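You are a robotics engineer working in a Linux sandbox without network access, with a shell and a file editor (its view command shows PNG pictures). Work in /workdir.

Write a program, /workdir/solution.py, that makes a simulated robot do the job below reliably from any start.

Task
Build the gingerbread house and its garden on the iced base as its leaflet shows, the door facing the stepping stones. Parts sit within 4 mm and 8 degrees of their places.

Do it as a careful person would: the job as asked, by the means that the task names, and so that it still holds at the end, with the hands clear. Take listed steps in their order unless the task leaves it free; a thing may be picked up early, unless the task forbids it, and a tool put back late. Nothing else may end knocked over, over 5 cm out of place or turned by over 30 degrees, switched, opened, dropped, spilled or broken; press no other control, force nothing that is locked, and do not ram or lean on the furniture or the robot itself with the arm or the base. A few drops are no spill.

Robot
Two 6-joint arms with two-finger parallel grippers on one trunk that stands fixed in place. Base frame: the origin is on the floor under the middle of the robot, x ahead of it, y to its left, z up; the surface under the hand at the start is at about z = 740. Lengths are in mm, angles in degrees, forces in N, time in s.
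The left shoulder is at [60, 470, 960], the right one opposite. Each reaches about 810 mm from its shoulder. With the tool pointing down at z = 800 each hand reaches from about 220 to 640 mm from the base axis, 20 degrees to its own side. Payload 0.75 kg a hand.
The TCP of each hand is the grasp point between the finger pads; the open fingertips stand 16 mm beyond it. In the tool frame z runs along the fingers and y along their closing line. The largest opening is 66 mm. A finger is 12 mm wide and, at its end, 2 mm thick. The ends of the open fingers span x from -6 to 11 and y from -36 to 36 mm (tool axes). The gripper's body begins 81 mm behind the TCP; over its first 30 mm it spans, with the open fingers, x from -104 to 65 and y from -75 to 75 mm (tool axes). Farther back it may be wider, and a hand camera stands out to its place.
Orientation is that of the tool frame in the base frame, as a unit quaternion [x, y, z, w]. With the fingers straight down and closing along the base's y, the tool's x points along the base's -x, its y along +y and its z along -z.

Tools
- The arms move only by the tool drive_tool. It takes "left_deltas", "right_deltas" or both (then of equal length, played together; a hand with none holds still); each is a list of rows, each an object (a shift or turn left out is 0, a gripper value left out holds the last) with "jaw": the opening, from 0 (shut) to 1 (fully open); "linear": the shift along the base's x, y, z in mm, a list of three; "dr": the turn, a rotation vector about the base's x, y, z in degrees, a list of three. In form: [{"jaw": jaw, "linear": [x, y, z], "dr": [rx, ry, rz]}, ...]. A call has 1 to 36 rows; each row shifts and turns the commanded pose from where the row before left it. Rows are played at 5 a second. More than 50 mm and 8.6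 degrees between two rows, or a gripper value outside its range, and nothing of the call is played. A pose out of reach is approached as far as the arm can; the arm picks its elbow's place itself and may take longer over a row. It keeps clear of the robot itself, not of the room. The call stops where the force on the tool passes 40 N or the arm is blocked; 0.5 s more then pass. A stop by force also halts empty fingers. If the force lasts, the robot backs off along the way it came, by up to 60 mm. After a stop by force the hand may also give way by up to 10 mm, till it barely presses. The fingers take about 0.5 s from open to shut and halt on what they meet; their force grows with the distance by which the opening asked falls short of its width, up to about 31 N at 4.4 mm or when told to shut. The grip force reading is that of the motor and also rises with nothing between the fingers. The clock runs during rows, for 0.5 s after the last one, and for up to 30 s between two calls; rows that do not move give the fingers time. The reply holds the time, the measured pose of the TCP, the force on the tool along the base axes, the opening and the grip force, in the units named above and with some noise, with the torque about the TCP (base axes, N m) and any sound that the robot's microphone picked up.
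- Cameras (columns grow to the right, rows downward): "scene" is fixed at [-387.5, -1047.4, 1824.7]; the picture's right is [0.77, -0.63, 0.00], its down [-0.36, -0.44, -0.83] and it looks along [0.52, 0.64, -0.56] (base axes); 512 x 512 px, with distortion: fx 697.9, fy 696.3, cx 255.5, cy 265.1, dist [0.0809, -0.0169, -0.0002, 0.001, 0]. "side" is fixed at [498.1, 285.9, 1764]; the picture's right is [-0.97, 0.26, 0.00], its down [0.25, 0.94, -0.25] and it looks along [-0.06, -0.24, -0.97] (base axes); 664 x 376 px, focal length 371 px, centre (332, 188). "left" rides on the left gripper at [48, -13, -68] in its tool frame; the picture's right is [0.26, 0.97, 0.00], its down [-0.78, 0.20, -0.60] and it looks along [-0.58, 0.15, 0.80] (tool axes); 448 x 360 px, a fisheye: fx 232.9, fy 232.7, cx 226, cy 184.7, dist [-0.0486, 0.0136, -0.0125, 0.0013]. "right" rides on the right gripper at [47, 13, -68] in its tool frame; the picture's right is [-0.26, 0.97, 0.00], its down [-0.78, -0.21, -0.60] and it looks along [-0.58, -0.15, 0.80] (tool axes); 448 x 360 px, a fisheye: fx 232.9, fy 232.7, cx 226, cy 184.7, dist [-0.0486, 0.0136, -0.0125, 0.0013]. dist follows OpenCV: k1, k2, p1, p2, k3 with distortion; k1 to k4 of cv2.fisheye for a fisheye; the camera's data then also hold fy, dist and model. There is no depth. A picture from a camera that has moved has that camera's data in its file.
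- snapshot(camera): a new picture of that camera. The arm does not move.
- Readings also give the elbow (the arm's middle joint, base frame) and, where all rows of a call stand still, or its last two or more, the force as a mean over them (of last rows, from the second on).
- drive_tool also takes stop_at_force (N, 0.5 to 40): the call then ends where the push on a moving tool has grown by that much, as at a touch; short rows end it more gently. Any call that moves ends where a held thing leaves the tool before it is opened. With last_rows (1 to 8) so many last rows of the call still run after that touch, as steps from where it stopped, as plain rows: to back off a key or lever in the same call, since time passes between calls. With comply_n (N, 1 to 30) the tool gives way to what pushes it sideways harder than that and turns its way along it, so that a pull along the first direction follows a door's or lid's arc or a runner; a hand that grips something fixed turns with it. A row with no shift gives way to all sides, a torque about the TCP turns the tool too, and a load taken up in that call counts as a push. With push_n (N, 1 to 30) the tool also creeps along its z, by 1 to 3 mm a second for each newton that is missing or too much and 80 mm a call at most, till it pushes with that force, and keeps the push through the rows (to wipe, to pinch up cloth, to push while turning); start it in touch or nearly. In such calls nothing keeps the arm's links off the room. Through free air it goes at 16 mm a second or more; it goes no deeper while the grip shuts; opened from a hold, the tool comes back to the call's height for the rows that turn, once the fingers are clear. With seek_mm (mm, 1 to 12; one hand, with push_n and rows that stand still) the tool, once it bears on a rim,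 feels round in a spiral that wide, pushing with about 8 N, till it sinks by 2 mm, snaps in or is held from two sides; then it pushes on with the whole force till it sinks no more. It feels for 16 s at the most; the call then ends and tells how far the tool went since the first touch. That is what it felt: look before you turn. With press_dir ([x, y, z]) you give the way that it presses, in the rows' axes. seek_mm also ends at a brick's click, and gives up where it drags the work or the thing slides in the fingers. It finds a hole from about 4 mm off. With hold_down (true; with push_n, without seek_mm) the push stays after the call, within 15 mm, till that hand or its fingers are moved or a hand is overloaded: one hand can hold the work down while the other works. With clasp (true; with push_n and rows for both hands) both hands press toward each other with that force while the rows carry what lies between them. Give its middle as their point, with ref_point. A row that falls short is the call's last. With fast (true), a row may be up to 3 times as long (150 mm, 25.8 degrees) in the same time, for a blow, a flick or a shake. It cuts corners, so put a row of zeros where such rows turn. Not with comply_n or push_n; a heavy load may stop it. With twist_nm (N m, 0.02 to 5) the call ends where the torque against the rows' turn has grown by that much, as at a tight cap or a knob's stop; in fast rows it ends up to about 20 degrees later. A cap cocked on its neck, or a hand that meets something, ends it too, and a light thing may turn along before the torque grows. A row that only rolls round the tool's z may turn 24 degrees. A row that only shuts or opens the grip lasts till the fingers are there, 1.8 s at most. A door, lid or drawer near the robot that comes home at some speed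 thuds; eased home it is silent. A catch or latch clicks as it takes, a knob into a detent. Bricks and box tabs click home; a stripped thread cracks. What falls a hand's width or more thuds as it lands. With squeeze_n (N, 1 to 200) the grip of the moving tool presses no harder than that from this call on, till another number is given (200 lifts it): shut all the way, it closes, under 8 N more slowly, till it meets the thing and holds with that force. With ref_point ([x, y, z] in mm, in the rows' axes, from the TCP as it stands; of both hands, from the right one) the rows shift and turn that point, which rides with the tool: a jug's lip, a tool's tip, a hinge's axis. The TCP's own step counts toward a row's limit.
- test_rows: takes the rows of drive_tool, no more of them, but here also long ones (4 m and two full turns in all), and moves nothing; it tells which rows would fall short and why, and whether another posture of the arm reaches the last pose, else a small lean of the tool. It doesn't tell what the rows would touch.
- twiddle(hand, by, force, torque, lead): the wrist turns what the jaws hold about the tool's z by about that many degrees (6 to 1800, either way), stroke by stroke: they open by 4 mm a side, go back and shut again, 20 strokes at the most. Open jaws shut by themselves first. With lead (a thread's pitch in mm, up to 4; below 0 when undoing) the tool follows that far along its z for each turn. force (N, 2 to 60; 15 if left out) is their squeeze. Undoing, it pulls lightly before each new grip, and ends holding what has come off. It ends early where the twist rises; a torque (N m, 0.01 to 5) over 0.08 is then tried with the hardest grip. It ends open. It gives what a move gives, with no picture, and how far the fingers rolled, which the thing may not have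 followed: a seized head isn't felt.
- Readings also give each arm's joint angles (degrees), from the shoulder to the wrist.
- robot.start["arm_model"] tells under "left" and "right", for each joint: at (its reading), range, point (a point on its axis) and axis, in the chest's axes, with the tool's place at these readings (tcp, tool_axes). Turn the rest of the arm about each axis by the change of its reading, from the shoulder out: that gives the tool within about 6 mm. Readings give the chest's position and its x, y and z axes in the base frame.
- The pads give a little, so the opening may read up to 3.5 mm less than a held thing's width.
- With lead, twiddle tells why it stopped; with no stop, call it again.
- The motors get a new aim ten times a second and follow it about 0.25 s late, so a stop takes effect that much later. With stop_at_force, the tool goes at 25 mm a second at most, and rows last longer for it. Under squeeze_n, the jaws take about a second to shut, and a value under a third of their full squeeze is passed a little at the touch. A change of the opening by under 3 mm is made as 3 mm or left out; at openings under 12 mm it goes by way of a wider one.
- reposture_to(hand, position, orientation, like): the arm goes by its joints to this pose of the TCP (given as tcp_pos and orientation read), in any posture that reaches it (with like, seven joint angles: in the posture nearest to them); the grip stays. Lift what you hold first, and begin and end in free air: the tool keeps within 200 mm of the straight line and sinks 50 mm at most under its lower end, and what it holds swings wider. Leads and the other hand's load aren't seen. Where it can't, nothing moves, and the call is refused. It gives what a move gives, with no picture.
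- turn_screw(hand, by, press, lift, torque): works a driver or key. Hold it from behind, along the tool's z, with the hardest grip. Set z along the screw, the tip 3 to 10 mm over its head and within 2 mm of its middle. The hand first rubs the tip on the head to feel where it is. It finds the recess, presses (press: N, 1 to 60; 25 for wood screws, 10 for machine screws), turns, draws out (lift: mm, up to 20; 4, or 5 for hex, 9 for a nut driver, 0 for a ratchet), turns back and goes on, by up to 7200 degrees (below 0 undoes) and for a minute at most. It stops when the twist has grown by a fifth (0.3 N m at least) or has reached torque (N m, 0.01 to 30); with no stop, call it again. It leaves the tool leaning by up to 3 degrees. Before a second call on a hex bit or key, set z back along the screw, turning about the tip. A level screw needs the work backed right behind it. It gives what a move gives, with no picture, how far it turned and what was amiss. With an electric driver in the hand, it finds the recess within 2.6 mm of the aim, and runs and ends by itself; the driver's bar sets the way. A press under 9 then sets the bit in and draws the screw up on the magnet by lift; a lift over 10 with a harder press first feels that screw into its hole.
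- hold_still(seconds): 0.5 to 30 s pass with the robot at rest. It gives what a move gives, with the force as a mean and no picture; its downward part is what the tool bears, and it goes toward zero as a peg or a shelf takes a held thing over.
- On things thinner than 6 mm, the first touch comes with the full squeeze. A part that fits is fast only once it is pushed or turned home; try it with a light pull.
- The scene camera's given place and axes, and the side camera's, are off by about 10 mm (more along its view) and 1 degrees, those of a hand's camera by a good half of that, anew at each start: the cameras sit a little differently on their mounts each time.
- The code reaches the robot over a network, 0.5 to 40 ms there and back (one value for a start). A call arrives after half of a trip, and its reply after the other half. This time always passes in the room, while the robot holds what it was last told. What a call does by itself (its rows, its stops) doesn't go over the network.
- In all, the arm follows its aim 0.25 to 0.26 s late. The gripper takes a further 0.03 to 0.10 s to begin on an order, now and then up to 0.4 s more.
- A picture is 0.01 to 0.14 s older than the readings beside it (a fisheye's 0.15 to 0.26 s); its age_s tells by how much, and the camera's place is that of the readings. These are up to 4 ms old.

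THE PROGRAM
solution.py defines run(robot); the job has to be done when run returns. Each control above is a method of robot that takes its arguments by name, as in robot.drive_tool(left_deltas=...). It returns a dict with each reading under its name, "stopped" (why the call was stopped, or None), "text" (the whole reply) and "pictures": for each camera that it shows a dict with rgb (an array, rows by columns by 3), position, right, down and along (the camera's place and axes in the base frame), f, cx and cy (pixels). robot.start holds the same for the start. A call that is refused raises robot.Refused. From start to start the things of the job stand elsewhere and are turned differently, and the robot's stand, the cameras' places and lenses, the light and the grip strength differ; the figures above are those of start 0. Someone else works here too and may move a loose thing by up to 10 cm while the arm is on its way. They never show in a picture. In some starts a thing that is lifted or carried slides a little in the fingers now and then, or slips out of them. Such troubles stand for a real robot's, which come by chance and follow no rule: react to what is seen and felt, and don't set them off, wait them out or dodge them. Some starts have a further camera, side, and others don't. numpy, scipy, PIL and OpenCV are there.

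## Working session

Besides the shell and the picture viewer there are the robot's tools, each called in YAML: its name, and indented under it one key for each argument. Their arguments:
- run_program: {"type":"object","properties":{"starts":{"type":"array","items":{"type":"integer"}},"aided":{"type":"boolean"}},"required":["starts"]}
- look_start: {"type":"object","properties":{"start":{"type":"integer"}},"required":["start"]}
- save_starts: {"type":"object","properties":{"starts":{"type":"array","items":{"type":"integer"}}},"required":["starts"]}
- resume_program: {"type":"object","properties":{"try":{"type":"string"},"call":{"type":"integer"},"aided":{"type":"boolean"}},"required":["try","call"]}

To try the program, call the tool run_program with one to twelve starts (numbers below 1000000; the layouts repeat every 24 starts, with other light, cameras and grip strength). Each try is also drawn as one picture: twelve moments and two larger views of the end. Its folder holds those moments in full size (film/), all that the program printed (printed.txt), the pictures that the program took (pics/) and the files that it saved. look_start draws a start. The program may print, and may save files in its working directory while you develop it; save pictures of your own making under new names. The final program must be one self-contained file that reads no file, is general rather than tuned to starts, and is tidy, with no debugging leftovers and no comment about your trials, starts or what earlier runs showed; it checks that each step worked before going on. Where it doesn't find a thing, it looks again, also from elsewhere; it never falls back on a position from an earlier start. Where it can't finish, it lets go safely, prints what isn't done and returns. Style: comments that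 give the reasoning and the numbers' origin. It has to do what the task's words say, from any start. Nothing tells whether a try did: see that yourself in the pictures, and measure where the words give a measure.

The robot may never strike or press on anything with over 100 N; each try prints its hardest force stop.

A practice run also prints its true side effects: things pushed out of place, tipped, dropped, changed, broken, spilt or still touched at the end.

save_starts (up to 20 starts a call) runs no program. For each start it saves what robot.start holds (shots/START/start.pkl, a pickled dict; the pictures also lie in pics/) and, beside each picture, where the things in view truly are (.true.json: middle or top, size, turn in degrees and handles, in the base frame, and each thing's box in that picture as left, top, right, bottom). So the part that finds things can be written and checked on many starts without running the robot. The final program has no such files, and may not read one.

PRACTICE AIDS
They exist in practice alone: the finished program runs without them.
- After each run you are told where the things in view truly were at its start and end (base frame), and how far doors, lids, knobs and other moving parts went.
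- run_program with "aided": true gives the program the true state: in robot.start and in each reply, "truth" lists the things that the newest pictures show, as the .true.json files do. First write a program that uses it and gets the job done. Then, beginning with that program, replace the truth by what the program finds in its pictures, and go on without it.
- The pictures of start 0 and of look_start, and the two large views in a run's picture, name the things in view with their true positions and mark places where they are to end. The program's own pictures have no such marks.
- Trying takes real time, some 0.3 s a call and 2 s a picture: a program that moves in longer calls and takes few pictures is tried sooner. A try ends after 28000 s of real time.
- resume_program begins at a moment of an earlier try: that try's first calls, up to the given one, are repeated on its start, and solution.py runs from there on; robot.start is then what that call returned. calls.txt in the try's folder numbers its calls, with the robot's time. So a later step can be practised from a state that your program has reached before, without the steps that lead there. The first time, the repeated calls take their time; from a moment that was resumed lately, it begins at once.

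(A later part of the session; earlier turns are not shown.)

```bash
cd /workdir && sed -n '/^def run/,$p' runs/031_start105/solution.py | tail -120; cat runs/031_start105/printed.txt | tail -40
```

```text
            t=time.time()
            try: r=getattr(s.r,n)(**kw)
            except s.Refused as e: say('REFUSED',n,str(e)[:110]); raise
            NOW['wait']+=time.time()-t; NOW['calls']+=1; NOW['t']=r.get('t',NOW['t']); NOW['last']=r
            if r.get('stopped'): say('STOP',r['stopped'])
            return r
        return f
def wrap_method(cls,name):
    def deco(g):
        f=getattr(cls,name); setattr(cls,name,lambda s,*a,**k:g(f,s,*a,**k))
    return deco
@wrap_method(Bench,'snap')
def _(f,s,arm):
    v=f(s,arm); v.index=len(VIEWS); r=NOW['last']; p=r['pictures'][arm.name]
    VIEWS.append(dict(pic={**p,'rgb':cv2.imencode('.png',p['rgb'])[1]},pose=v.pose,hands=v.hands,balance=v.balance,arm=arm.name,reading=arm.reading,zero=arm.zero,mount=arm.mount,truth=r.get('truth'),
        things=[(t.kind,t.pose.copy(),t.seat is not None,any(a.load is t for a in s.arms)) for t in s.things],call=NOW['calls'],t=NOW['t']))
    return v
@wrap_method(Arm,'follow')
def _(f,s,path,*a,**k):
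    q0=s.q; f(s,path,*a,**k); MOVES.append((s.name,q0,path[-1],s.q,s.trim.copy(),np.diff(np.vstack([q0,path]),axis=0)[-1],len(path)))
def finish():
    pickle.dump(dict(views=VIEWS,moves=MOVES),open('log.pkl','wb')); say('end; waited %.0f cpu %.0f calls %d'%(NOW['wait'],time.process_time(),NOW['calls']))
def trace(cls,name,show=lambda s,a,r:''):
    @wrap_method(cls,name)
    def _(f,s,*a,**k):
        try: r=f(s,*a,**k)
        except Trouble as e:
            if not hasattr(e,'told'): e.told=1; say(name,'TROUBLE',e,[(x.name,x.lineno) for x in traceback.extract_tb(e.__traceback__) if x.name not in('_','<lambda>')])
            raise
        t=show(s,a,r)
        if t is not None: say(name,t)
        return r
def tinfo(t): return '%s %s'%(t.kind,t.centre.round())
trace(Handler,'pick',lambda s,a,r:'%s %s %s tilt %.0f gap %.1f slack %.0f'%(r,tinfo(a[0]),a[1].name,angle_between(a[1].pose[:3,2],-Z),a[1].gap,a[1].slack(a[1].pose)))
trace(Handler,'hand_over',lambda s,a,r:'%s'%s.other(a[0]).pose[:3,3].round()); trace(Handler,'put_down',lambda s,a,r:a[1][:3,3].round()); trace(Handler,'drag',lambda s,a,r:'%s %s'%(tinfo(a[0]),a[1]))
trace(Builder,'find_holder',lambda s,a,r:'%s %.0f'%(tinfo(a[0]),yaw_of(a[0].pose)))
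LASTFIT=[]
@wrap_method(Fit,'__init__')
def _(f,s,*a,**k): f(s,*a,**k); LASTFIT.append(s); del LASTFIT[:-12]
def finfo(f): return 'm%.2f n%d %s'%(f.match,f.count,f.step.round(1))
@wrap_method(Handler,'gauge')
def _(f,s,arm,views):
    LASTFIT.clear(); r=f(s,arm,views); b=max(LASTFIT,key=lambda x:x.match-.03*LASTFIT.index(x))
    say('  gauge v%d'%len(views),'try%d'%LASTFIT.index(b),finfo(b),('AT %s'%difference(np.eye(4),inverse(s.base.pose@LOW[0])@arm.load.pose).round(1)) if LOW else ''); return r
trace(Handler,'sight_base',lambda s,a,r:None if min(f.match for f in LASTFIT[-1-len(a[0]):])>.7 and max(norm(f.step[:3]) for f in LASTFIT[-1-len(a[0]):])<2 else ' | '.join('m%.2f n%d %s'%(f.match,f.count,f.step[:3].round(1)) for f in LASTFIT[-1-len(a[0]):]))
trace(Builder,'inspect',lambda s,a,r:tinfo(a[0])+finfo(LASTFIT[-1]))
trace(Builder,'verify',lambda s,a,r:('SEATED ' if a[0].seat is not None else 'UNSEATED ')+tinfo(a[0])+finfo(LASTFIT[-1]))
trace(Builder,'review',lambda s,a,r:'done')
def after(b): pass
trace(Builder,'follow',lambda s,a,r:tinfo(a[0])+finfo(LASTFIT[-1]))
trace(Builder,'take_stock',lambda s,a,r:'missing %s'%s.missing)
trace(Builder,'prepare',lambda s,a,r:'missing %s %s'%(s.missing,[tinfo(t) for t in s.things if t.kind not in PLATES]))
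trace(Builder,'step',lambda s,a,r:None)
@wrap_method(Handler,'close_on')
def _(f,s,arm,thing,grasp,width):
    say('  pregrasp',finfo(LASTFIT[-1]))
    try: f(s,arm,thing,grasp,width)
    finally: say('  closed %.1f/%.0f force %.1f'%(arm.gap,width,NOW['last'][arm.name+'_grip_force']),difference(np.eye(4),inverse(thing.pose@grasp)@arm.pose).round(1))
LOW=[]
@wrap_method(Handler,'lower')
def _(f,s,arm,seat,*a):
    LOW.append(seat); say('lower',arm.load.kind,arm.name,'tilt %.0f slack %.0f'%(angle_between(arm.pose[:3,2],-Z),arm.slack(arm.pose))); B[:]=[s]
    try: return f(s,arm,seat,*a)
    finally: LOW.clear()
B=[]
@wrap_method(Arm,'glide')
def _(f,s,goal,*a,**k):
    f(s,goal,*a,**k)
    if LOW:
        P=inverse(B[0].base.pose@LOW[0]); say('    aim',(P@goal@s.hold)[:3,3].round(1),'err',difference(P@goal@s.hold,P@s.load.pose).round(1))
@wrap_method(Surveyor,'confirm')
def _(f,s,fit):
    r=f(s,fit); say('confirm',fit.thing.kind,fit.thing.centre.round(),round(fit.match,2),bool(r),finfo(LASTFIT[-1]),len(LASTFIT[-1].views)); return r
SKIP=[]; LIMIT=[1e9]; MAXSET=[99]
@wrap_method(Planner,'todo')
def _(f,s): return [p for p in f(s) if p[0] not in SKIP]
@wrap_method(Builder,'step')
def _(f,s):
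    if NOW['t']>LIMIT[0] or s.setbacks>MAXSET[0]: raise TimeoutError('time')
    pickle.dump(dict(views=VIEWS,moves=MOVES),open('log.pkl','wb'))
    try: return f(s)
    except Trouble: raise
    except Exception: say(traceback.format_exc()); raise
def layout(robot):
    b=[t for t in robot.start['truth'] if 'base' in t['name']][0]['centre']
    return min(BASES,key=lambda k:norm(np.array(BASES[k])-b[:2]))
HOUSE=['wall','window gable','door gable','roof','candy stick']; GARDEN=[k for k in RESTS if k not in HOUSE]
def run(robot):
    setup(robot); b=Builder(Spy(robot))
    try: b.work(); b.wind_up(); after(b); say('TODO',[k for k,_ in b.todo()])
    except Exception: say(traceback.format_exc()); b.snap(b.arms[0])
    finish()
BASES={0: (505, 56), 1: (556, 67), 2: (472, 41), 3: (449, 77), 4: (506, 42), 5: (544, 73), 6: (509, 30), 7: (552, -20), 8: (552, -70), 9: (447, -7), 10: (509, -70), 11: (556, -12), 12: (566, 28), 13: (527, -49), 14: (538, 37), 15: (531, -86), 16: (632, -109), 17: (537, 42), 18: (535, -165), 19: (536, -48), 20: (538, -41), 21: (538, 41), 22: (539, 89), 23: (563, -21)}
def setup(robot): pass
MODE=[0]
def rd(arm): arm.play([arm.order]) if 'left_finger_gap' not in NOW['last'] else 0; r=NOW['last']; return '%s %.1f:%.0f'%(arm.name,r[arm.name+'_finger_gap'],r[arm.name+'_grip_force'])
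@wrap_method(Arm,'grip')
def _(f,s,gap,squeeze=18.0):
    if gap==0:
        o=B0[0].other(s)
        if o.load and MODE[0]==1:
            f(o,o.width-2.6,200); say('GRIP relaxed',rd(o)); o.play([o.order]*2); say('GRIP relaxed',rd(o))
        f(s,0,200); say('GRIP shut',rd(s),rd(o)); s.play([s.order]*4); say('GRIP shut',rd(s),rd(o))
    else: f(s,gap,200)
B0=[]
def run(robot):
    b=Builder(Spy(robot)); B0.append(b); b.prepare(); b.drag(b.rack,np.array([-100.,0,0])); b.find_holder(b.rack)
    for kind in ('footed tree','fence','pointed tree','wall'):
        try:
            costs=dict.fromkeys(b.arms,0*LAYING[kind]+GRASPS[kind].costs)
            arm=b.take(b.loose(kind),costs); say('GRIP took',kind,rd(arm))
            for mode in (1,1,0,0):
                MODE[0]=mode; b.hand_over(arm,costs); arm=b.other(arm); say('GRIP passed',mode,kind,rd(arm))
            t=arm.load; b.travel(arm,shift(330,-330*arm.sign*-1 if 0 else -300,800)@aim(35*arm.sign)) if arm.name=='right' else b.travel(arm,shift(280,200,830)@aim(35*arm.sign))
            arm.load=None; arm.grip(30); b.things.remove(t)
        except Exception:
            say(traceback.format_exc())
            for arm in b.arms:
                if arm.load: b.things.remove(arm.load); arm.load=None; arm.grip(30)
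    finish()
```

```bash
cd /workdir && for k in 124 125 127 128 130 132; do echo "== $k"; grep -n -E "STOP|closed|hand_over|TROUBLE" runs/034_start$k/note.txt | grep -B2 -A2 -E "STOP" | cut -c1-220 | head -24; done; grep GRIP runs/031_start105/note.txt | cut -c1-100 | head -40
```

```text
== 124
240:[1572 1241 211] sight_base TROUBLE the base is no longer where it was [('sight_base', 2334)]
255:[1735 1327 226] sight_base TROUBLE the base is no longer where it was [('sight_base', 2334)]
272:[1873 1432 242] STOP stopped in row 1 (right hand): the held thing left the tool; the commanded pose is now the measured one
273:[1875 1433 242]   closed 2.9/6 force 28.6 [-0.9  1.1 -0.6 -0.1 -0.1  0.3]
274:[1875 1433 242] hand_over TROUBLE the right arm did not get there: stopped in row 1 (right hand): the held thing left the tool; the commanded pose is now the measured one [('hand_over', 2282), ('close_on', 2190), ('s
275:[1882 1436 242] STOP stopped in row 9 (right hand): the force on the tool passed its limit at 40 N (the readings are from after the stop); the commanded pose is now the measured one
276:[1889 1440 242] STOP stopped in row 12 (left hand): the force on the tool passed its limit at 40 N (the readings are from after the stop); the commanded pose is now the measured one
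293:[2086 1565 257]   closed 22.0/6 force 0.1 [  0.9   0.1 -42.9  -0.2   0.3  -0.1]
294:[2086 1565 257] hand_over TROUBLE the pointed tree was missed [('hand_over', 2282), ('close_on', 2194)]
== 125
218:[1545 1211 196]   closed 4.8/6 force 5.4 [ 0.3 -0.9  0.5  0.1  0.  -0. ]
219:[1558 1222 196] hand_over [ 358. -212.  880.]
222:[1616 1254 198] STOP stopped in row 1 (left hand): the held thing left the tool; the commanded pose is now the measured one
223:[1617 1254 198]   closed 3.6/6 force 32.3 [-0.1  1.4  0.3 -0.1  0.   0. ]
224:[1617 1254 198] hand_over TROUBLE the left arm did not get there: stopped in row 1 (left hand): the held thing left the tool; the commanded pose is now the measured one [('hand_over', 2282), ('close_on', 2190), ('shu
225:[1622 1257 198] STOP stopped in row 7 (left hand): the force on the tool passed its limit at 40 N (the readings are from after the stop); the commanded pose is now the measured one
226:[1631 1261 198] STOP stopped in row 9 (right hand): the force on the tool passed its limit at 40 N (the readings are from after the stop); the commanded pose is now the measured one
227:[1638 1264 198] STOP stopped in row 8 (right hand): the force on the tool passed its limit at 40 N (the readings are from after the stop); the commanded pose is now the measured one
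228:[1646 1268 198] STOP stopped in row 10 (left hand): the force on the tool passed its limit at 40 N (the readings are from after the stop); the commanded pose is now the measured one
246:[1797 1384 213]   closed 22.1/6 force 0.2 [  4.5   5.2 -42.3  -0.5   0.4  -0.2]
247:[1797 1384 213] hand_over TROUBLE the pointed tree was missed [('hand_over', 2282), ('close_on', 2194)]
== 127
268:[1895 1412 247]   closed 4.4/6 force 5.0 [ 0.1 -0.   0.2  0.1  0.1 -0. ]
269:[1912 1423 247] hand_over [263.  51. 945.]
272:[1964 1453 249] STOP stopped in row 1 (left hand): the held thing left the tool; the commanded pose is now the measured one
273:[1965 1453 249]   closed 3.5/6 force 33.1 [ 0.9 -0.2 -0.6 -0.2  0.3 -0. ]
274:[1965 1453 249] hand_over TROUBLE the left arm did not get there: stopped in row 1 (left hand): the held thing left the tool; the commanded pose is now the measured one [('hand_over', 2282), ('close_on', 2190), ('shu
275:[1975 1460 249] STOP stopped in row 21 (right hand): the held thing left the tool; the commanded pose is now the measured one
290:[2095 1571 269] step TROUBLE no footed tree can be reached [('step', 2706), ('build_in', 2682), ('take', 2586)]
305:[2184 1674 285] step TROUBLE no footed tree can be reached [('step', 2706), ('build_in', 2682), ('take', 2586)]
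== 128
176:[1404 1136 180]   closed 4.8/6 force 28.0 [ 1.9 -0.8 -0.4  0.1  0.4 -0.3]
195:[1503 1208 195]   closed 4.4/6 force 28.7 [1.6 0.2 0.1 0.  0.  0.1]
200:[1545 1241 198] STOP stopped in row 1 (right hand): the held thing left the tool; the commanded pose is now the measured one
201:[1546 1241 198]   closed 3.4/6 force 33.2 [ 1.1  0.3  0.  -0.1  0.2  0.1]
202:[1546 1241 198] hand_over TROUBLE the right arm did not get there: stopped in row 1 (right hand): the held thing left the tool; the commanded pose is now the measured one [('hand_over', 2282), ('close_on', 2190), ('s
203:[1552 1244 198] STOP stopped in row 7 (right hand): the force on the tool passed its limit at 40 N (the readings are from after the stop); the commanded pose is now the measured one
204:[1558 1248 198] STOP stopped in row 7 (left hand): the force on the tool passed its limit at 40 N (the readings are from after the stop); the commanded pose is now the measured one
221:[1760 1365 214]   closed 3.7/6 force 3.3 [-0.3 -0.4  0.2 -0.  -0.  -0.1]
222:[1770 1375 214] hand_over [544. -11. 852.]
240:[1860 1448 228]   closed 3.7/6 force 28.2 [-0.1  0.5  0.1 -0.1 -0.2  0.1]
245:[1913 1479 231] STOP stopped in row 1 (right hand): the held thing left the tool; the commanded pose is now the measured one
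246:[1916 1480 231]   closed 3.1/6 force 31.3 [ 0.1  0.2 -1.4  0.2  0.   0.7]
247:[1916 1480 231] hand_over TROUBLE the right arm did not get there: stopped in row 1 (right hand): the held thing left the tool; the commanded pose is now the measured one [('hand_over', 2282), ('close_on', 2190), ('s
248:[1923 1482 231] STOP stopped in row 8 (right hand): the force on the tool passed its limit at 40 N (the readings are from after the stop); the commanded pose is now the measured one
249:[1932 1487 231] STOP stopped in row 11 (left hand): the force on the tool passed its limit at 40 N (the readings are from after the stop); the commanded pose is now the measured one
267:[2115 1620 246]   closed 22.1/6 force 0.2 [ -1.8  -2.1 -39.    0.2  -0.1  -0.2]
268:[2115 1620 246] hand_over TROUBLE the pointed tree was missed [('hand_over', 2282), ('close_on', 2194)]
--
491:[3172 2527 408] pick TROUBLE the fence was missed [('pick', 2227), ('close_on', 2194)]
517:[3291 2646 426]   closed 5.1/6 force 32.1 [-0.2 -0.   1.1  0.1  0.1  0.1]
538:[3388 2707 439] STOP stopped in row 1 (left hand): the force on the tool passed its limit at 40 N (the readings are from after the stop); the commanded pose is now the measured one
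541:[3411 2732 442] STOP stopped in row 1 (left hand): the force on the tool passed its limit at 40 N (the readings are from after the stop); the commanded pose is now the measured one
544:[3434 2758 445] STOP stopped in row 1 (left hand): the force on the tool passed its limit at 40 N (the readings are from after the stop); the commanded pose is now the measured one
== 130
198:[1498 1225 196]   closed 4.9/6 force 4.0 [ 1.2 -0.5  0.1  0.   0.1  0.3]
199:[1512 1235 196] hand_over [501. -25. 898.]
226:[1703 1322 215] STOP stopped in row 1 (left hand): the held thing left the tool; the commanded pose is now the measured one
228:[1703 1322 215]   closed 2.9/6 force 26.8 [-0.5 -0.8 -0.2  0.2 -0.  -0.2]
229:[1703 1322 215] hand_over TROUBLE the left arm did not get there: stopped in row 1 (left hand): the held thing left the tool; the commanded pose is now the measured one [('hand_over', 2282), ('close_on', 2190), ('shu
231:[1708 1325 215] STOP stopped in row 12 (left hand): the force on the tool passed its limit at 40 N (the readings are from after the stop); the commanded pose is now the measured one
233:[1711 1327 215] STOP stopped in row 5 (right hand): the force on the tool passed its limit at 40 N (the readings are from after the stop); the commanded pose is now the measured one
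234:[1716 1330 215] STOP stopped in row 8 (right hand): the force on the tool passed its limit at 40 N (the readings are from after the stop); the commanded pose is now the measured one
249:[1853 1439 229]   closed 21.2/6 force 0.1 [ -0.4  -0.5 -42.3  -0.2   0.1  -0.2]
250:[1853 1439 229] hand_over TROUBLE the footed tree was missed [('hand_over', 2282), ('close_on', 2194)]
== 132
[ 250  270  36] GRIP shut left 4.3:34 right 66.0:0
[ 252  272  36] GRIP shut left 4.0:33 right 66.0:0
[ 258  276  37] GRIP took footed tree left 4.0:33
[ 290  304  39] GRIP relaxed left 4.7:6
[ 291  305  39] GRIP relaxed left 4.7:6
[ 293  307  39] GRIP shut right 3.7:33 left 4.3:7
[ 294  309  39] GRIP shut right 3.7:33 left 4.3:4
[ 299  314  39] GRIP passed 1 footed tree right 3.7:32
[ 337  347  41] GRIP relaxed right 3.7:33
[ 338  348  41] GRIP relaxed right 3.7:33
    MODE[0]=mode; b.hand_over(arm,costs); arm=b.other(arm); say('GRIP passed',mode,kind,rd(arm))
    f(s,0,200); say('GRIP shut',rd(s),rd(o)); s.play([s.order]*4); say('GRIP shut',rd(s),rd(o))
[ 364  380  43] GRIP shut left 5.0:32 right 30.4:0
[ 367  382  43] GRIP shut left 5.0:33 right 30.4:0
[ 372  386  44] GRIP took fence left 5.0:33
[ 399  415  46] GRIP relaxed left 5.6:12
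[ 400  416  46] GRIP relaxed left 5.6:11
[ 401  417  46] GRIP shut right 5.0:33 left 5.6:11
[ 402  418  46] GRIP shut right 5.0:34 left 5.6:12
[ 407  423  46] GRIP passed 1 fence right 5.0:33
[ 436  454  48] GRIP relaxed right 5.6:12
[ 437  455  48] GRIP relaxed right 5.6:12
[ 438  456  48] GRIP shut left 5.0:33 right 5.6:12
[ 440  457  48] GRIP shut left 5.0:33 right 5.6:12
[ 444  462  48] GRIP passed 1 fence left 5.0:33
    MODE[0]=mode; b.hand_over(arm,costs); arm=b.other(arm); say('GRIP passed',mode,kind,rd(arm))
[ 492  511  53] GRIP shut left 4.7:34 right 66.0:0
[ 494  512  53] GRIP shut left 4.7:33 right 66.0:0
[ 499  516  54] GRIP took pointed tree left 4.7:33
[ 529  542  56] GRIP relaxed left 5.0:9
[ 530  542  56] GRIP relaxed left 5.0:9
[ 531  544  56] GRIP shut right 4.0:33 left 4.7:7
[ 532  545  56] GRIP shut right 4.0:33 left 4.7:7
[ 538  550  56] GRIP passed 1 pointed tree right 4.0:33
[ 566  574  58] GRIP relaxed right 4.0:33
[ 567  575  58] GRIP relaxed right 4.0:33
    MODE[0]=mode; b.hand_over(arm,costs); arm=b.other(arm); say('GRIP passed',mode,kind,rd(arm))
    f(s,0,200); say('GRIP shut',rd(s),rd(o)); s.play([s.order]*4); say('GRIP shut',rd(s),rd(o))
[ 588  599  60] GRIP shut left 4.7:33 right 29.4:0
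[ 591  600  60] GRIP shut left 4.3:33 right 29.4:0
```

```bash
cd /workdir && head -5 runs/034_start124/calls.txt | cut -c1-300; grep -n -i -E "left|stop" runs/034_start124/calls.txt | head -3 | cut -c1-300; cat runs/034_start124/printed.txt | head -30
```

```text
1 7.6 s reposture_to
2 10.1 s drive_tool
3 10.8 s reposture_to
4 13.4 s drive_tool
5 14.1 s reposture_to
Looking again: the base is no longer where it was.
Looking again: the base is no longer where it was.
Looking again: the right arm did not get there: stopped in row 1 (right hand): the held thing left the tool; the commanded pose is now the measured one.
Looking again: the pointed tree was missed.
```

```bash
cd /workdir && ls runs | grep -E "^0(28|29|30|31|32)" | tr '\n' ' '; for d in runs/029_* runs/030_*; do echo "== $d"; grep GRIP $d/note.txt | cut -c1-120 | head -14; done 2>/dev/null | head -90
```

```text
028_start100 028_start101 028_start102 028_start103 028_start104 028_start105 028_start106 028_start107 028_start108 028_start109 028_start110 028_start111 029_start104 029_start105 029_start108 030_start105 030_start108 031_start105 031_start108 032_start112 032_start113 032_start114 032_start115 032_start116 032_start117 032_start118 032_start119 032_start120 032_start121 032_start122 032_start123 == runs/029_start104
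[ 378  442  50] GRIP footed tree [(np.float64(4.5), 25)] 5.8:4(0.9s) 5.8:3 5.8:4 |
[ 387  447  50] GRIP footed tree [(np.float64(3.5), 25)] 5.5:9(1.6s) 5.5:10 5.5:9 |
[ 394  451  50] GRIP footed tree [(np.float64(2.5), 25)] 5.3:13(1.6s) 5.3:13 5.3:14 |
[ 402  456  50] GRIP footed tree [(np.float64(3.5), 10)] 5.3:21(2.3s) 5.5:10 5.5:9 |
[ 412  461  50] GRIP footed tree [(np.float64(2.5), 15)] 5.3:14(1.8s) 5.3:14 5.3:13 |
[ 429  469  50] GRIP footed tree [(np.float64(4.5), 15), (0, 15)] 5.3:5(2.3s) 5.8:5 5.8:6 | 5.3:12(0.9s) 5.3:12 5.3:13 |
[ 445  476  50] GRIP footed tree [(np.float64(4.5), 20), (0, 20)] 5.8:6(1.6s) 5.8:5 5.8:5 | 5.0:22(0.9s) 5.0:22 5.0:22 |
[ 453  482  50] GRIP footed tree [(0, 7)] 5.5:7(3.0s) 5.5:7 5.5:7 |
[ 462  486  50] GRIP footed tree [(0, 12)] 5.5:11(1.9s) 5.5:11 5.5:11 |
[ 469  490  50] GRIP footed tree [(0, 18)] 5.0:21(1.6s) 5.0:21 5.0:21 |
[ 484  500  50] GRIP footed tree [(0, 25), (0, 12), (0, 25)] 5.0:22(0.9s) 5.0:22 5.0:22 | 5.5:12(1.2s) 5.5:12 5.5:12 | 5
[ 492  505  50] GRIP empty 3.5 5.5:10
[ 495  508  50] GRIP empty 2.5 5.3:14
[ 519  532  51] GRIP wall [(np.float64(5.5), 25)] 6.5:4(0.9s) 6.5:4 6.5:3 |
== runs/029_start105
== runs/029_start108
[ 538  658  69] GRIP candy stick [(np.float64(8.0), 7)] 8.3:6(2.3s) 8.3:6 8.3:6 |
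[ 544  663  69] GRIP candy stick [(np.float64(7.5), 7)] 8.0:11(2.4s) 8.0:11 8.0:11 |
[ 550  668  69] GRIP candy stick [(np.float64(7.0), 7)] 8.2:6(2.3s) 8.2:7 8.2:7 |
[ 556  673  69] GRIP candy stick [(np.float64(6.0), 7)] 8.4:5(2.3s) 8.4:5 8.4:5 |
[ 562  679  69] GRIP candy stick [(np.float64(7.0), 4)] 7.6:32(2.6s) 8.3:6 8.3:6 |
[ 571  684  69] GRIP candy stick [(0, 4)] 8.4:5(2.5s) 8.4:5 8.4:5 |
[ 582  689  69] GRIP candy stick [(0, 7)] 8.4:4(2.3s) 8.4:4 8.4:4 |
[ 591  694  69] GRIP candy stick [(0, 7)] 7.4:31(2.6s) 8.2:9 8.2:8 |
[ 602  700  69] GRIP candy stick [(0, 9)] 8.3:6(2.5s) 8.3:6 8.3:6 |
[ 614  706  69] GRIP empty 3.5 2.8:0
[ 621  709  69] GRIP empty 2.5 3.6:0
== runs/030_start105
[ 227  258  36] GRIP shut left 4.3:33 right 66.0:0
[ 229  259  36] GRIP shut left 4.0:33 right 66.0:0
    arm=b.take(b.loose(kind),costs); say('GRIP took',kind,rd(arm))
[ 250  285  39] GRIP shut left 5.0:33 right 66.0:0
[ 252  286  39] GRIP shut left 5.0:32 right 66.0:0
    arm=b.take(b.loose(kind),costs); say('GRIP took',kind,rd(arm))
[ 271  308  42] GRIP shut left 4.7:33 right 66.0:0
[ 273  310  42] GRIP shut left 4.7:33 right 66.0:0
    arm=b.take(b.loose(kind),costs); say('GRIP took',kind,rd(arm))
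[ 296  339  45] GRIP shut left 4.3:33 right 66.0:0
[ 298  340  45] GRIP shut left 4.3:33 right 66.0:0
    arm=b.take(b.loose(kind),costs); say('GRIP took',kind,rd(arm))
== runs/030_start108
[ 228  254  35] GRIP shut left 3.8:33 right 66.0:0
[ 230  256  35] GRIP shut left 3.8:33 right 66.0:0
    arm=b.take(b.loose(kind),costs); say('GRIP took',kind,rd(arm))
[ 267  296  40] GRIP shut left 5.0:33 right 66.0:0
[ 270  297  40] GRIP shut left 5.0:33 right 66.0:0
    arm=b.take(b.loose(kind),costs); say('GRIP took',kind,rd(arm))
[ 297  325  44] GRIP shut left 4.6:33 right 66.0:0
[ 300  326  44] GRIP shut left 4.4:32 right 66.0:0
    arm=b.take(b.loose(kind),costs); say('GRIP took',kind,rd(arm))
[ 327  360  48] GRIP shut left 4.1:33 right 66.0:0
[ 329  361  48] GRIP shut left 4.0:33 right 66.0:0
    arm=b.take(b.loose(kind),costs); say('GRIP took',kind,rd(arm))
```

```bash
cd /workdir && cat src/m_build.py
```

```text
# ---------------------------------------------------------------------------------------------
# The job
# ---------------------------------------------------------------------------------------------

def at_rest(kind, seat):
    return raised(seat, -FALL.get(kind, 0))


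def sits(thing, seat, within=3.2):
    """Whether a part is as near its place as the task asks, 4 mm and 8 degrees.

    What is to take another part must stand more upright than that. A lollipop leans as far as its
    hole lets it, so it is its height that tells.
    """
    pose = at_rest(thing.kind, seat)
    off = (thing.centre - apply(pose, thing.middle)) * ([0.5, 0.5, 1] if thing.kind == 'lollipop' else 1)
    return norm(off) < within and misfit(thing, pose)[1] < (4 if thing.kind in ('wall', 'footed tree') else 8)


class Builder(Handler):
    def __init__(self, robot):
        super().__init__(robot)
        self.rack_place = None   # where the rack stood at first
        self.arranged = False    # base and rack stand within reach
        self.doubtful = False    # something may have moved unseen
        # Odd pictures can also leave a fit or a plan with nothing to work on.
        self.mishaps = (Trouble, robot.Refused, ValueError, LookupError, cv2.error)

    def go_home(self):
        for arm in sorted(self.arms, key=lambda arm: -abs(arm.pose[1, 3])):
            with contextlib.suppress(Trouble):
                self.send_home(arm)

    def prepare(self):
        self.go_home()
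        self.calibrate(4)
        self.survey()
        self.rack_place, self.doubtful = Thing('rack', self.rack.pose), bool(self.missing)

    def write_off(self):
        self.missing += [thing.kind for thing in self.things if thing.lost]
        self.things = [thing for thing in self.things if not thing.lost]

    def take_stock(self):
        """After a mishap: look the table over, follow the holders, and find what is lost."""
        self.write_off()
        self.go_home()
        self.floor = TABLE + 125
        try:
            views = self.overview()
            for holder in [thing for thing in self.things if thing.kind in HOLDERS]:
                self.follow(holder, views)
        finally:
            self.floor = TABLE
        self.review()
        self.write_off()
        self.find_missing(views)
        for kind, seat in self.todo():   # a part may have slipped right into its place
            if not any(kind in BEARS.get(other, ()) for other, _ in self.todo()):
                for thing, like in itertools.product(self.loose(kind), seat @ SYMMETRY[kind]):
                    if sits(thing, self.base.pose @ like):
                        thing.seat = like
        self.doubtful = False

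    def follow(self, holder, views):
        """If a holder has been moved, find it; what it carries has gone along."""
        fit, group = self.fit(holder.kind, holder.pose, views, [holder]), [holder, *self.riders(holder)]

        def backing(fit):
            carry = fit.pose[None] @ inverse(holder.pose)
            return sum(agreements(thing.kind, carry @ thing.pose, views, 2)[0] for thing in group)

        if fit.match < 0.5:
            guesses = sweep(holder.kind, flat(0, 0, 0), views,
                            [thing for thing in self.things if thing not in group],
                            allowed=lambda ground: norm(ground - holder.centre) < 130)
            guesses = [guess @ turn(2, 180 * (guess[:3, 0] @ holder.pose[:3, 0] < 0)) @ shift(x)
                       for guess in guesses for x in ((-41, 0, 41) if holder is self.rack else (0,))]
            fits = [self.fit(holder.kind, guess, views, group) for guess in guesses]
            fit = max([fit] + [each for each in fits if each.match > 0.5], key=backing)
        if norm(fit.thing.centre - holder.centre) > 4 and fit.match > 0.3:
            self.shift_holder(holder, flat(*fit.pose[:2, 3], yaw_of(fit.pose), holder.pose[2, 3]))
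            self.arranged = False

    def inspect(self, thing):
        """A close look at a part, to bring its pose up to date."""
        fit = self.examine(thing, 0.55)
        if fit.match < (0.4 if upright(thing.kind, thing.pose) else 0.47):
            thing.lost = True
            raise Trouble(f'the {thing.kind} is no longer where it was')
        thing.pose = fit.pose

    def take(self, things, seat_costs=None):
        """Pick up the handiest of these parts; returns the arm that holds it."""
        seat_costs = seat_costs or dict.fromkeys(self.arms, LAYING[things[0].kind])
        plan, doubted = self.plan_pick(things, seat_costs), None
        for _ in range(3):
            if plan:
                self.inspect(plan[0])
                plan = self.plan_pick(plan[:1], seat_costs)
            if not plan:
                break
            if self.pick(*plan, trust=doubted is not None and misfit(plan[0], doubted)[0] < 3):
                return plan[1]
            doubted = plan[0].pose
        self.arranged = False
        raise Trouble(f'no {things[0].kind} can be reached')

    def arrange(self):
        """The arms are too short for the kit as it is laid out: draw rack and base nearer."""
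        self.arranged = self.setbacks > 2   # if this keeps failing, make do as things stand
        for holder, costs in ((self.rack, self.rack_costs), (self.base, self.base_costs)):
            for _ in range(8):
                step = self.plan_site(holder, costs(), [self.rack_place] * (holder is self.base))
                if not norm(step):
                    break
                self.haul(holder, step)
        self.arranged = True

    def haul(self, holder, step):
        """Shift a holder by a step; but if a loose part lies in its way, only move that aside."""
        others = [thing for thing in self.standing(*self.riders(holder)) if thing.kind in RESTS]
        hits = self.in_the_way(holder, step, [thing for thing in others if thing.seat is None])
        if hits:
            lane = swept(holder, 1.15 * step)
            arm = self.take(hits[:1], self.clearing_costs(hits[0], lane))
            self.put_down(arm, self.plan_put_down(arm, lane=lane))
        else:
            self.drag(holder, step)
            self.find_holder(holder)

    def find_holder(self, holder):
        if holder is self.base:
            self.calibration.base_moved()
            self.calibrate(3)
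        else:
            views = [self.look(apply(holder.pose, [x, 0, 30]), distances=(220, 260, 300))
                     for x in (-60, 60)]
            self.shift_holder(holder, self.fit(holder.kind, holder.pose, views, [holder], 2).pose)

    def verify(self, thing, views):
        """See that a built-in part is at its seat, or else count it as loose again."""
        pose = self.base.pose @ thing.seat
        spots, fits = apply(pose, PART_BALLS[thing.kind][:, :3]), []
        borne = [other for other in self.built() if thing in self.bearers(other.kind, other.seat)]
        # Some room is left for the pictures' error, as long as the part is easily taken out again.
        within = 4.2 if borne or thing.kind in FALL else 3.2
        for side in (None, pose[:3, 1], -pose[:3, 1], pose[:3, 0]):
            if side is not None:
                with contextlib.suppress(Trouble):
                    views = views[-1:] + [self.look(spots, wish=from_side(side + Z), but=[thing])]
                    self.sight_base(views[-1:])
            pose = self.base.pose @ thing.seat
            for loose in (0.7, 2.5):
                fits.append(self.fit(thing.kind, at_rest(thing.kind, pose), views, [thing], loose))
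                if fits[-1].match > 0.45 and sits(fits[-1].thing, pose, within):
                    return
        fits.append(self.refit(thing.kind, at_rest(thing.kind, pose), views, [thing]))
        fit = max(fits, key=lambda fit: fit.match)
        # But for a roof, what bears another part is held in place by it, and mostly hidden.
        if fit.count > 25 and (thing.kind == 'roof' or not borne):
            thing.pose, thing.lost = fit.pose, fit.match < 0.45
            for each in [thing, *borne]:
                each.seat = None
            print(f'The {thing.kind} is not at its place.')
            self.doubtful = True

    def review(self):
        """Verify all that is built, the latest first, in pictures from all round."""
        views = []
        for bearing in (45, 135, 225, 315) if self.built() else ():
            with contextlib.suppress(Trouble):
                way = self.base.pose[:3, :3] @ turn(2, bearing)[:3, 0]
                views.append(self.look(self.base.centre + 45 * way + 35 * Z,
                                       distances=(220, 260, 320), wish=from_side(way + Z)))
        self.sight_base(views)
        for thing in self.built()[::-1]:
            if thing.seat is not None:
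                self.verify(thing, views)

    def build_in(self, kind, seat):
        """One step toward getting a part to this seat."""
        arm = next((arm for arm in self.arms if arm.load), None)
        strays = sorted((thing for thing in self.riders(self.base) if thing.seat is None),
                        key=lambda thing: -thing.centre[2])
        if arm and arm.load.kind != kind:
            self.put_away(arm)
            return
        seat_costs = self.seat_costs(kind, seat)
        if arm and arm.faults < 2 and np.isfinite(self.plan_seating(arm, self.base.pose @ seat)[0]
                                                  + unseen(kind, arm.hold)):
            thing, views = arm.load, self.seat(arm, seat)
            if views:
                self.sight_base(views)
                self.verify(thing, views)
        elif arm and (kind in PLATES or kind == 'cap' and arm.hold[2, 2] > 0):   # upside down
            self.hand_over(arm, seat_costs)
        elif arm:
            self.put_down(arm, self.plan_put_down(arm, seat_costs))
        elif strays and strays[0].kind != kind:
            self.take(strays[:1])
        elif self.loose(kind):
            self.take(strays[:1] or self.loose(kind), seat_costs)
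        else:
            raise Trouble(f'no {kind} can be found')

    def put_rack_back(self):
        for _ in range(3):
            step = (self.rack_place.centre - self.rack.centre) * [1, 1, 0]
            if norm(step) > 20:
                self.haul(self.rack, step)

    def step(self):
        """Do the next thing that needs doing; returns whether all is done."""
        if not self.rack_place:
            self.prepare()
        elif self.doubtful:
            self.take_stock()
        elif not self.todo():
            if self.setbacks < 4:
                self.put_rack_back()
            self.review()
            return not self.todo()
        elif not self.arranged and not any(arm.load for arm in self.arms):
            self.arrange()
        else:
            self.build_in(*self.todo()[0])
        return False

    def work(self):
        """Go on till all is done, or till many steps in a row have built nothing in."""
        least = len(PARTS)
        while self.idle < 40:
            try:
                if self.step():
                    return
            except self.mishaps as trouble:
                print(f'Looking again: {trouble}.')
                self.doubtful, self.setbacks = True, self.setbacks + 1
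            self.idle += 1
            if len(self.todo()) < least:
                least, self.idle, self.setbacks = len(self.todo()), 0, 0

    def wind_up(self):
        """Lay down what is still held, take the hands away, and say what is not done."""
        self.idle = self.setbacks = 0
        for _, arm in itertools.product(range(4), self.arms):
            with contextlib.suppress(*self.mishaps):
                if arm.load:
                    self.setbacks += 1
                    self.put_away(arm)
        with contextlib.suppress(*self.mishaps):
            if self.rack_place:
                self.put_rack_back()
        with contextlib.suppress(*self.mishaps):
            self.go_home()
        if self.todo():
            print('Not built in: ' + ', '.join(kind for kind, _ in self.todo()) + '.')
        else:
            print('The house and its garden are built.')
        if self.rack_place and norm(self.rack_place.centre - self.rack.centre) > 50:
            print('The rack is not back at its place.')


def run(robot):
    builder = Builder(robot)
    builder.work()
    builder.wind_up()
```

```bash
cd /workdir && cat tmp/ed.py; grep -n "^PLATES\|^HOLDERS\|^RESTS\|^BEARS\|^FALL\|^ENTRY\|^GATES\|^FOOT" -A2 src/*.py | cut -c1-150; grep -n "LIGHT\|shut_on" src/*.py
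```

```text
def sub(p,a,b,n=1):
    p='/workdir/src/'+p; s=open(p).read(); assert a in s,(p,a); open(p,'w').write(s.replace(a,b) if n==0 else s.replace(a,b,n))
def between(p,a,b,new):
    "replace from the start of a up to the start of b (b=None: to the end)"
    p='/workdir/src/'+p; s=open(p).read(); i=s.index(a); j=len(s) if b is None else s.index(b,i+1); open(p,'w').write(s[:i]+new+s[j:])
src/c_shapes.py:77:PLATES = ('wall', 'window gable', 'door gable', 'footed tree', 'pointed tree', 'fence')
src/c_shapes.py:78:HOLDERS = ('base', 'rack', 'block')
src/c_shapes.py-79-
src/c_shapes.py-80-# The base: x toward the trees, -y toward the fences. Its slots (x, y, size in x and y) and holes
--
src/c_shapes.py:107:FALL = {'candy stick': 4.8}   # from there to where it comes to rest
src/c_shapes.py-108-
src/c_shapes.py-109-# The ways in which a loose part lies on a level top, as its pose over that top; steadiest first.
src/c_shapes.py:110:RESTS = {kind: [shift(z=SOLIDS[kind][0].thick / 2) @ turn(0, 90)] for kind in PLATES}
src/c_shapes.py:111:RESTS.update({'roof': [shift()], 'candy stick': [shift(z=4.5) @ turn(0, 90)],
src/c_shapes.py-112-              'lollipop': [shift(z=BALL_RADIUS) @ turn(0, 79.8)],
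src/c_shapes.py-113-              'stem': [shift(z=9.2) @ turn(0, 99.4) @ shift(z=-19), shift()],
--
src/k_plan.py:13:GATES = {kind: [SLOT_DEPTH] for kind in RESTS}
src/k_plan.py:14:GATES.update({'window gable': [51, 27.7, 23], 'door gable': [51, 27.7, 23],
src/k_plan.py-15-              'pointed tree': [58, 29], 'stem': [HOLE_DEPTH], 'lollipop': [HOLE_DEPTH, 10],
src/k_plan.py-16-              'cap': [8], 'roof': [], 'candy stick': []})
src/k_plan.py:17:ENTRY = {kind: max(gates, default=5) for kind, gates in GATES.items()}
src/k_plan.py:18:FOOT = {'wall': 54, 'footed tree': 15, 'fence': 25}   # half the length that goes into a slot
src/k_plan.py-19-# What rests on a part of each kind.
src/k_plan.py:20:BEARS = {'wall': ('window gable', 'door gable'), 'window gable': ('roof',), 'door gable': ('roof',),
src/k_plan.py-21-         'roof': ('candy stick',), 'footed tree': ('pointed tree',), 'stem': ('cap',)}
src/k_plan.py-22-
src/f_arm.py:13:LIGHT = 3.6
src/f_arm.py:158:    def shut_on(self, kind, width, shared):
src/f_arm.py:161:            self.grip(LIGHT, 200)
src/l_handle.py:26:        if blocked or not arm.shut_on(thing.kind, width, shared):
```

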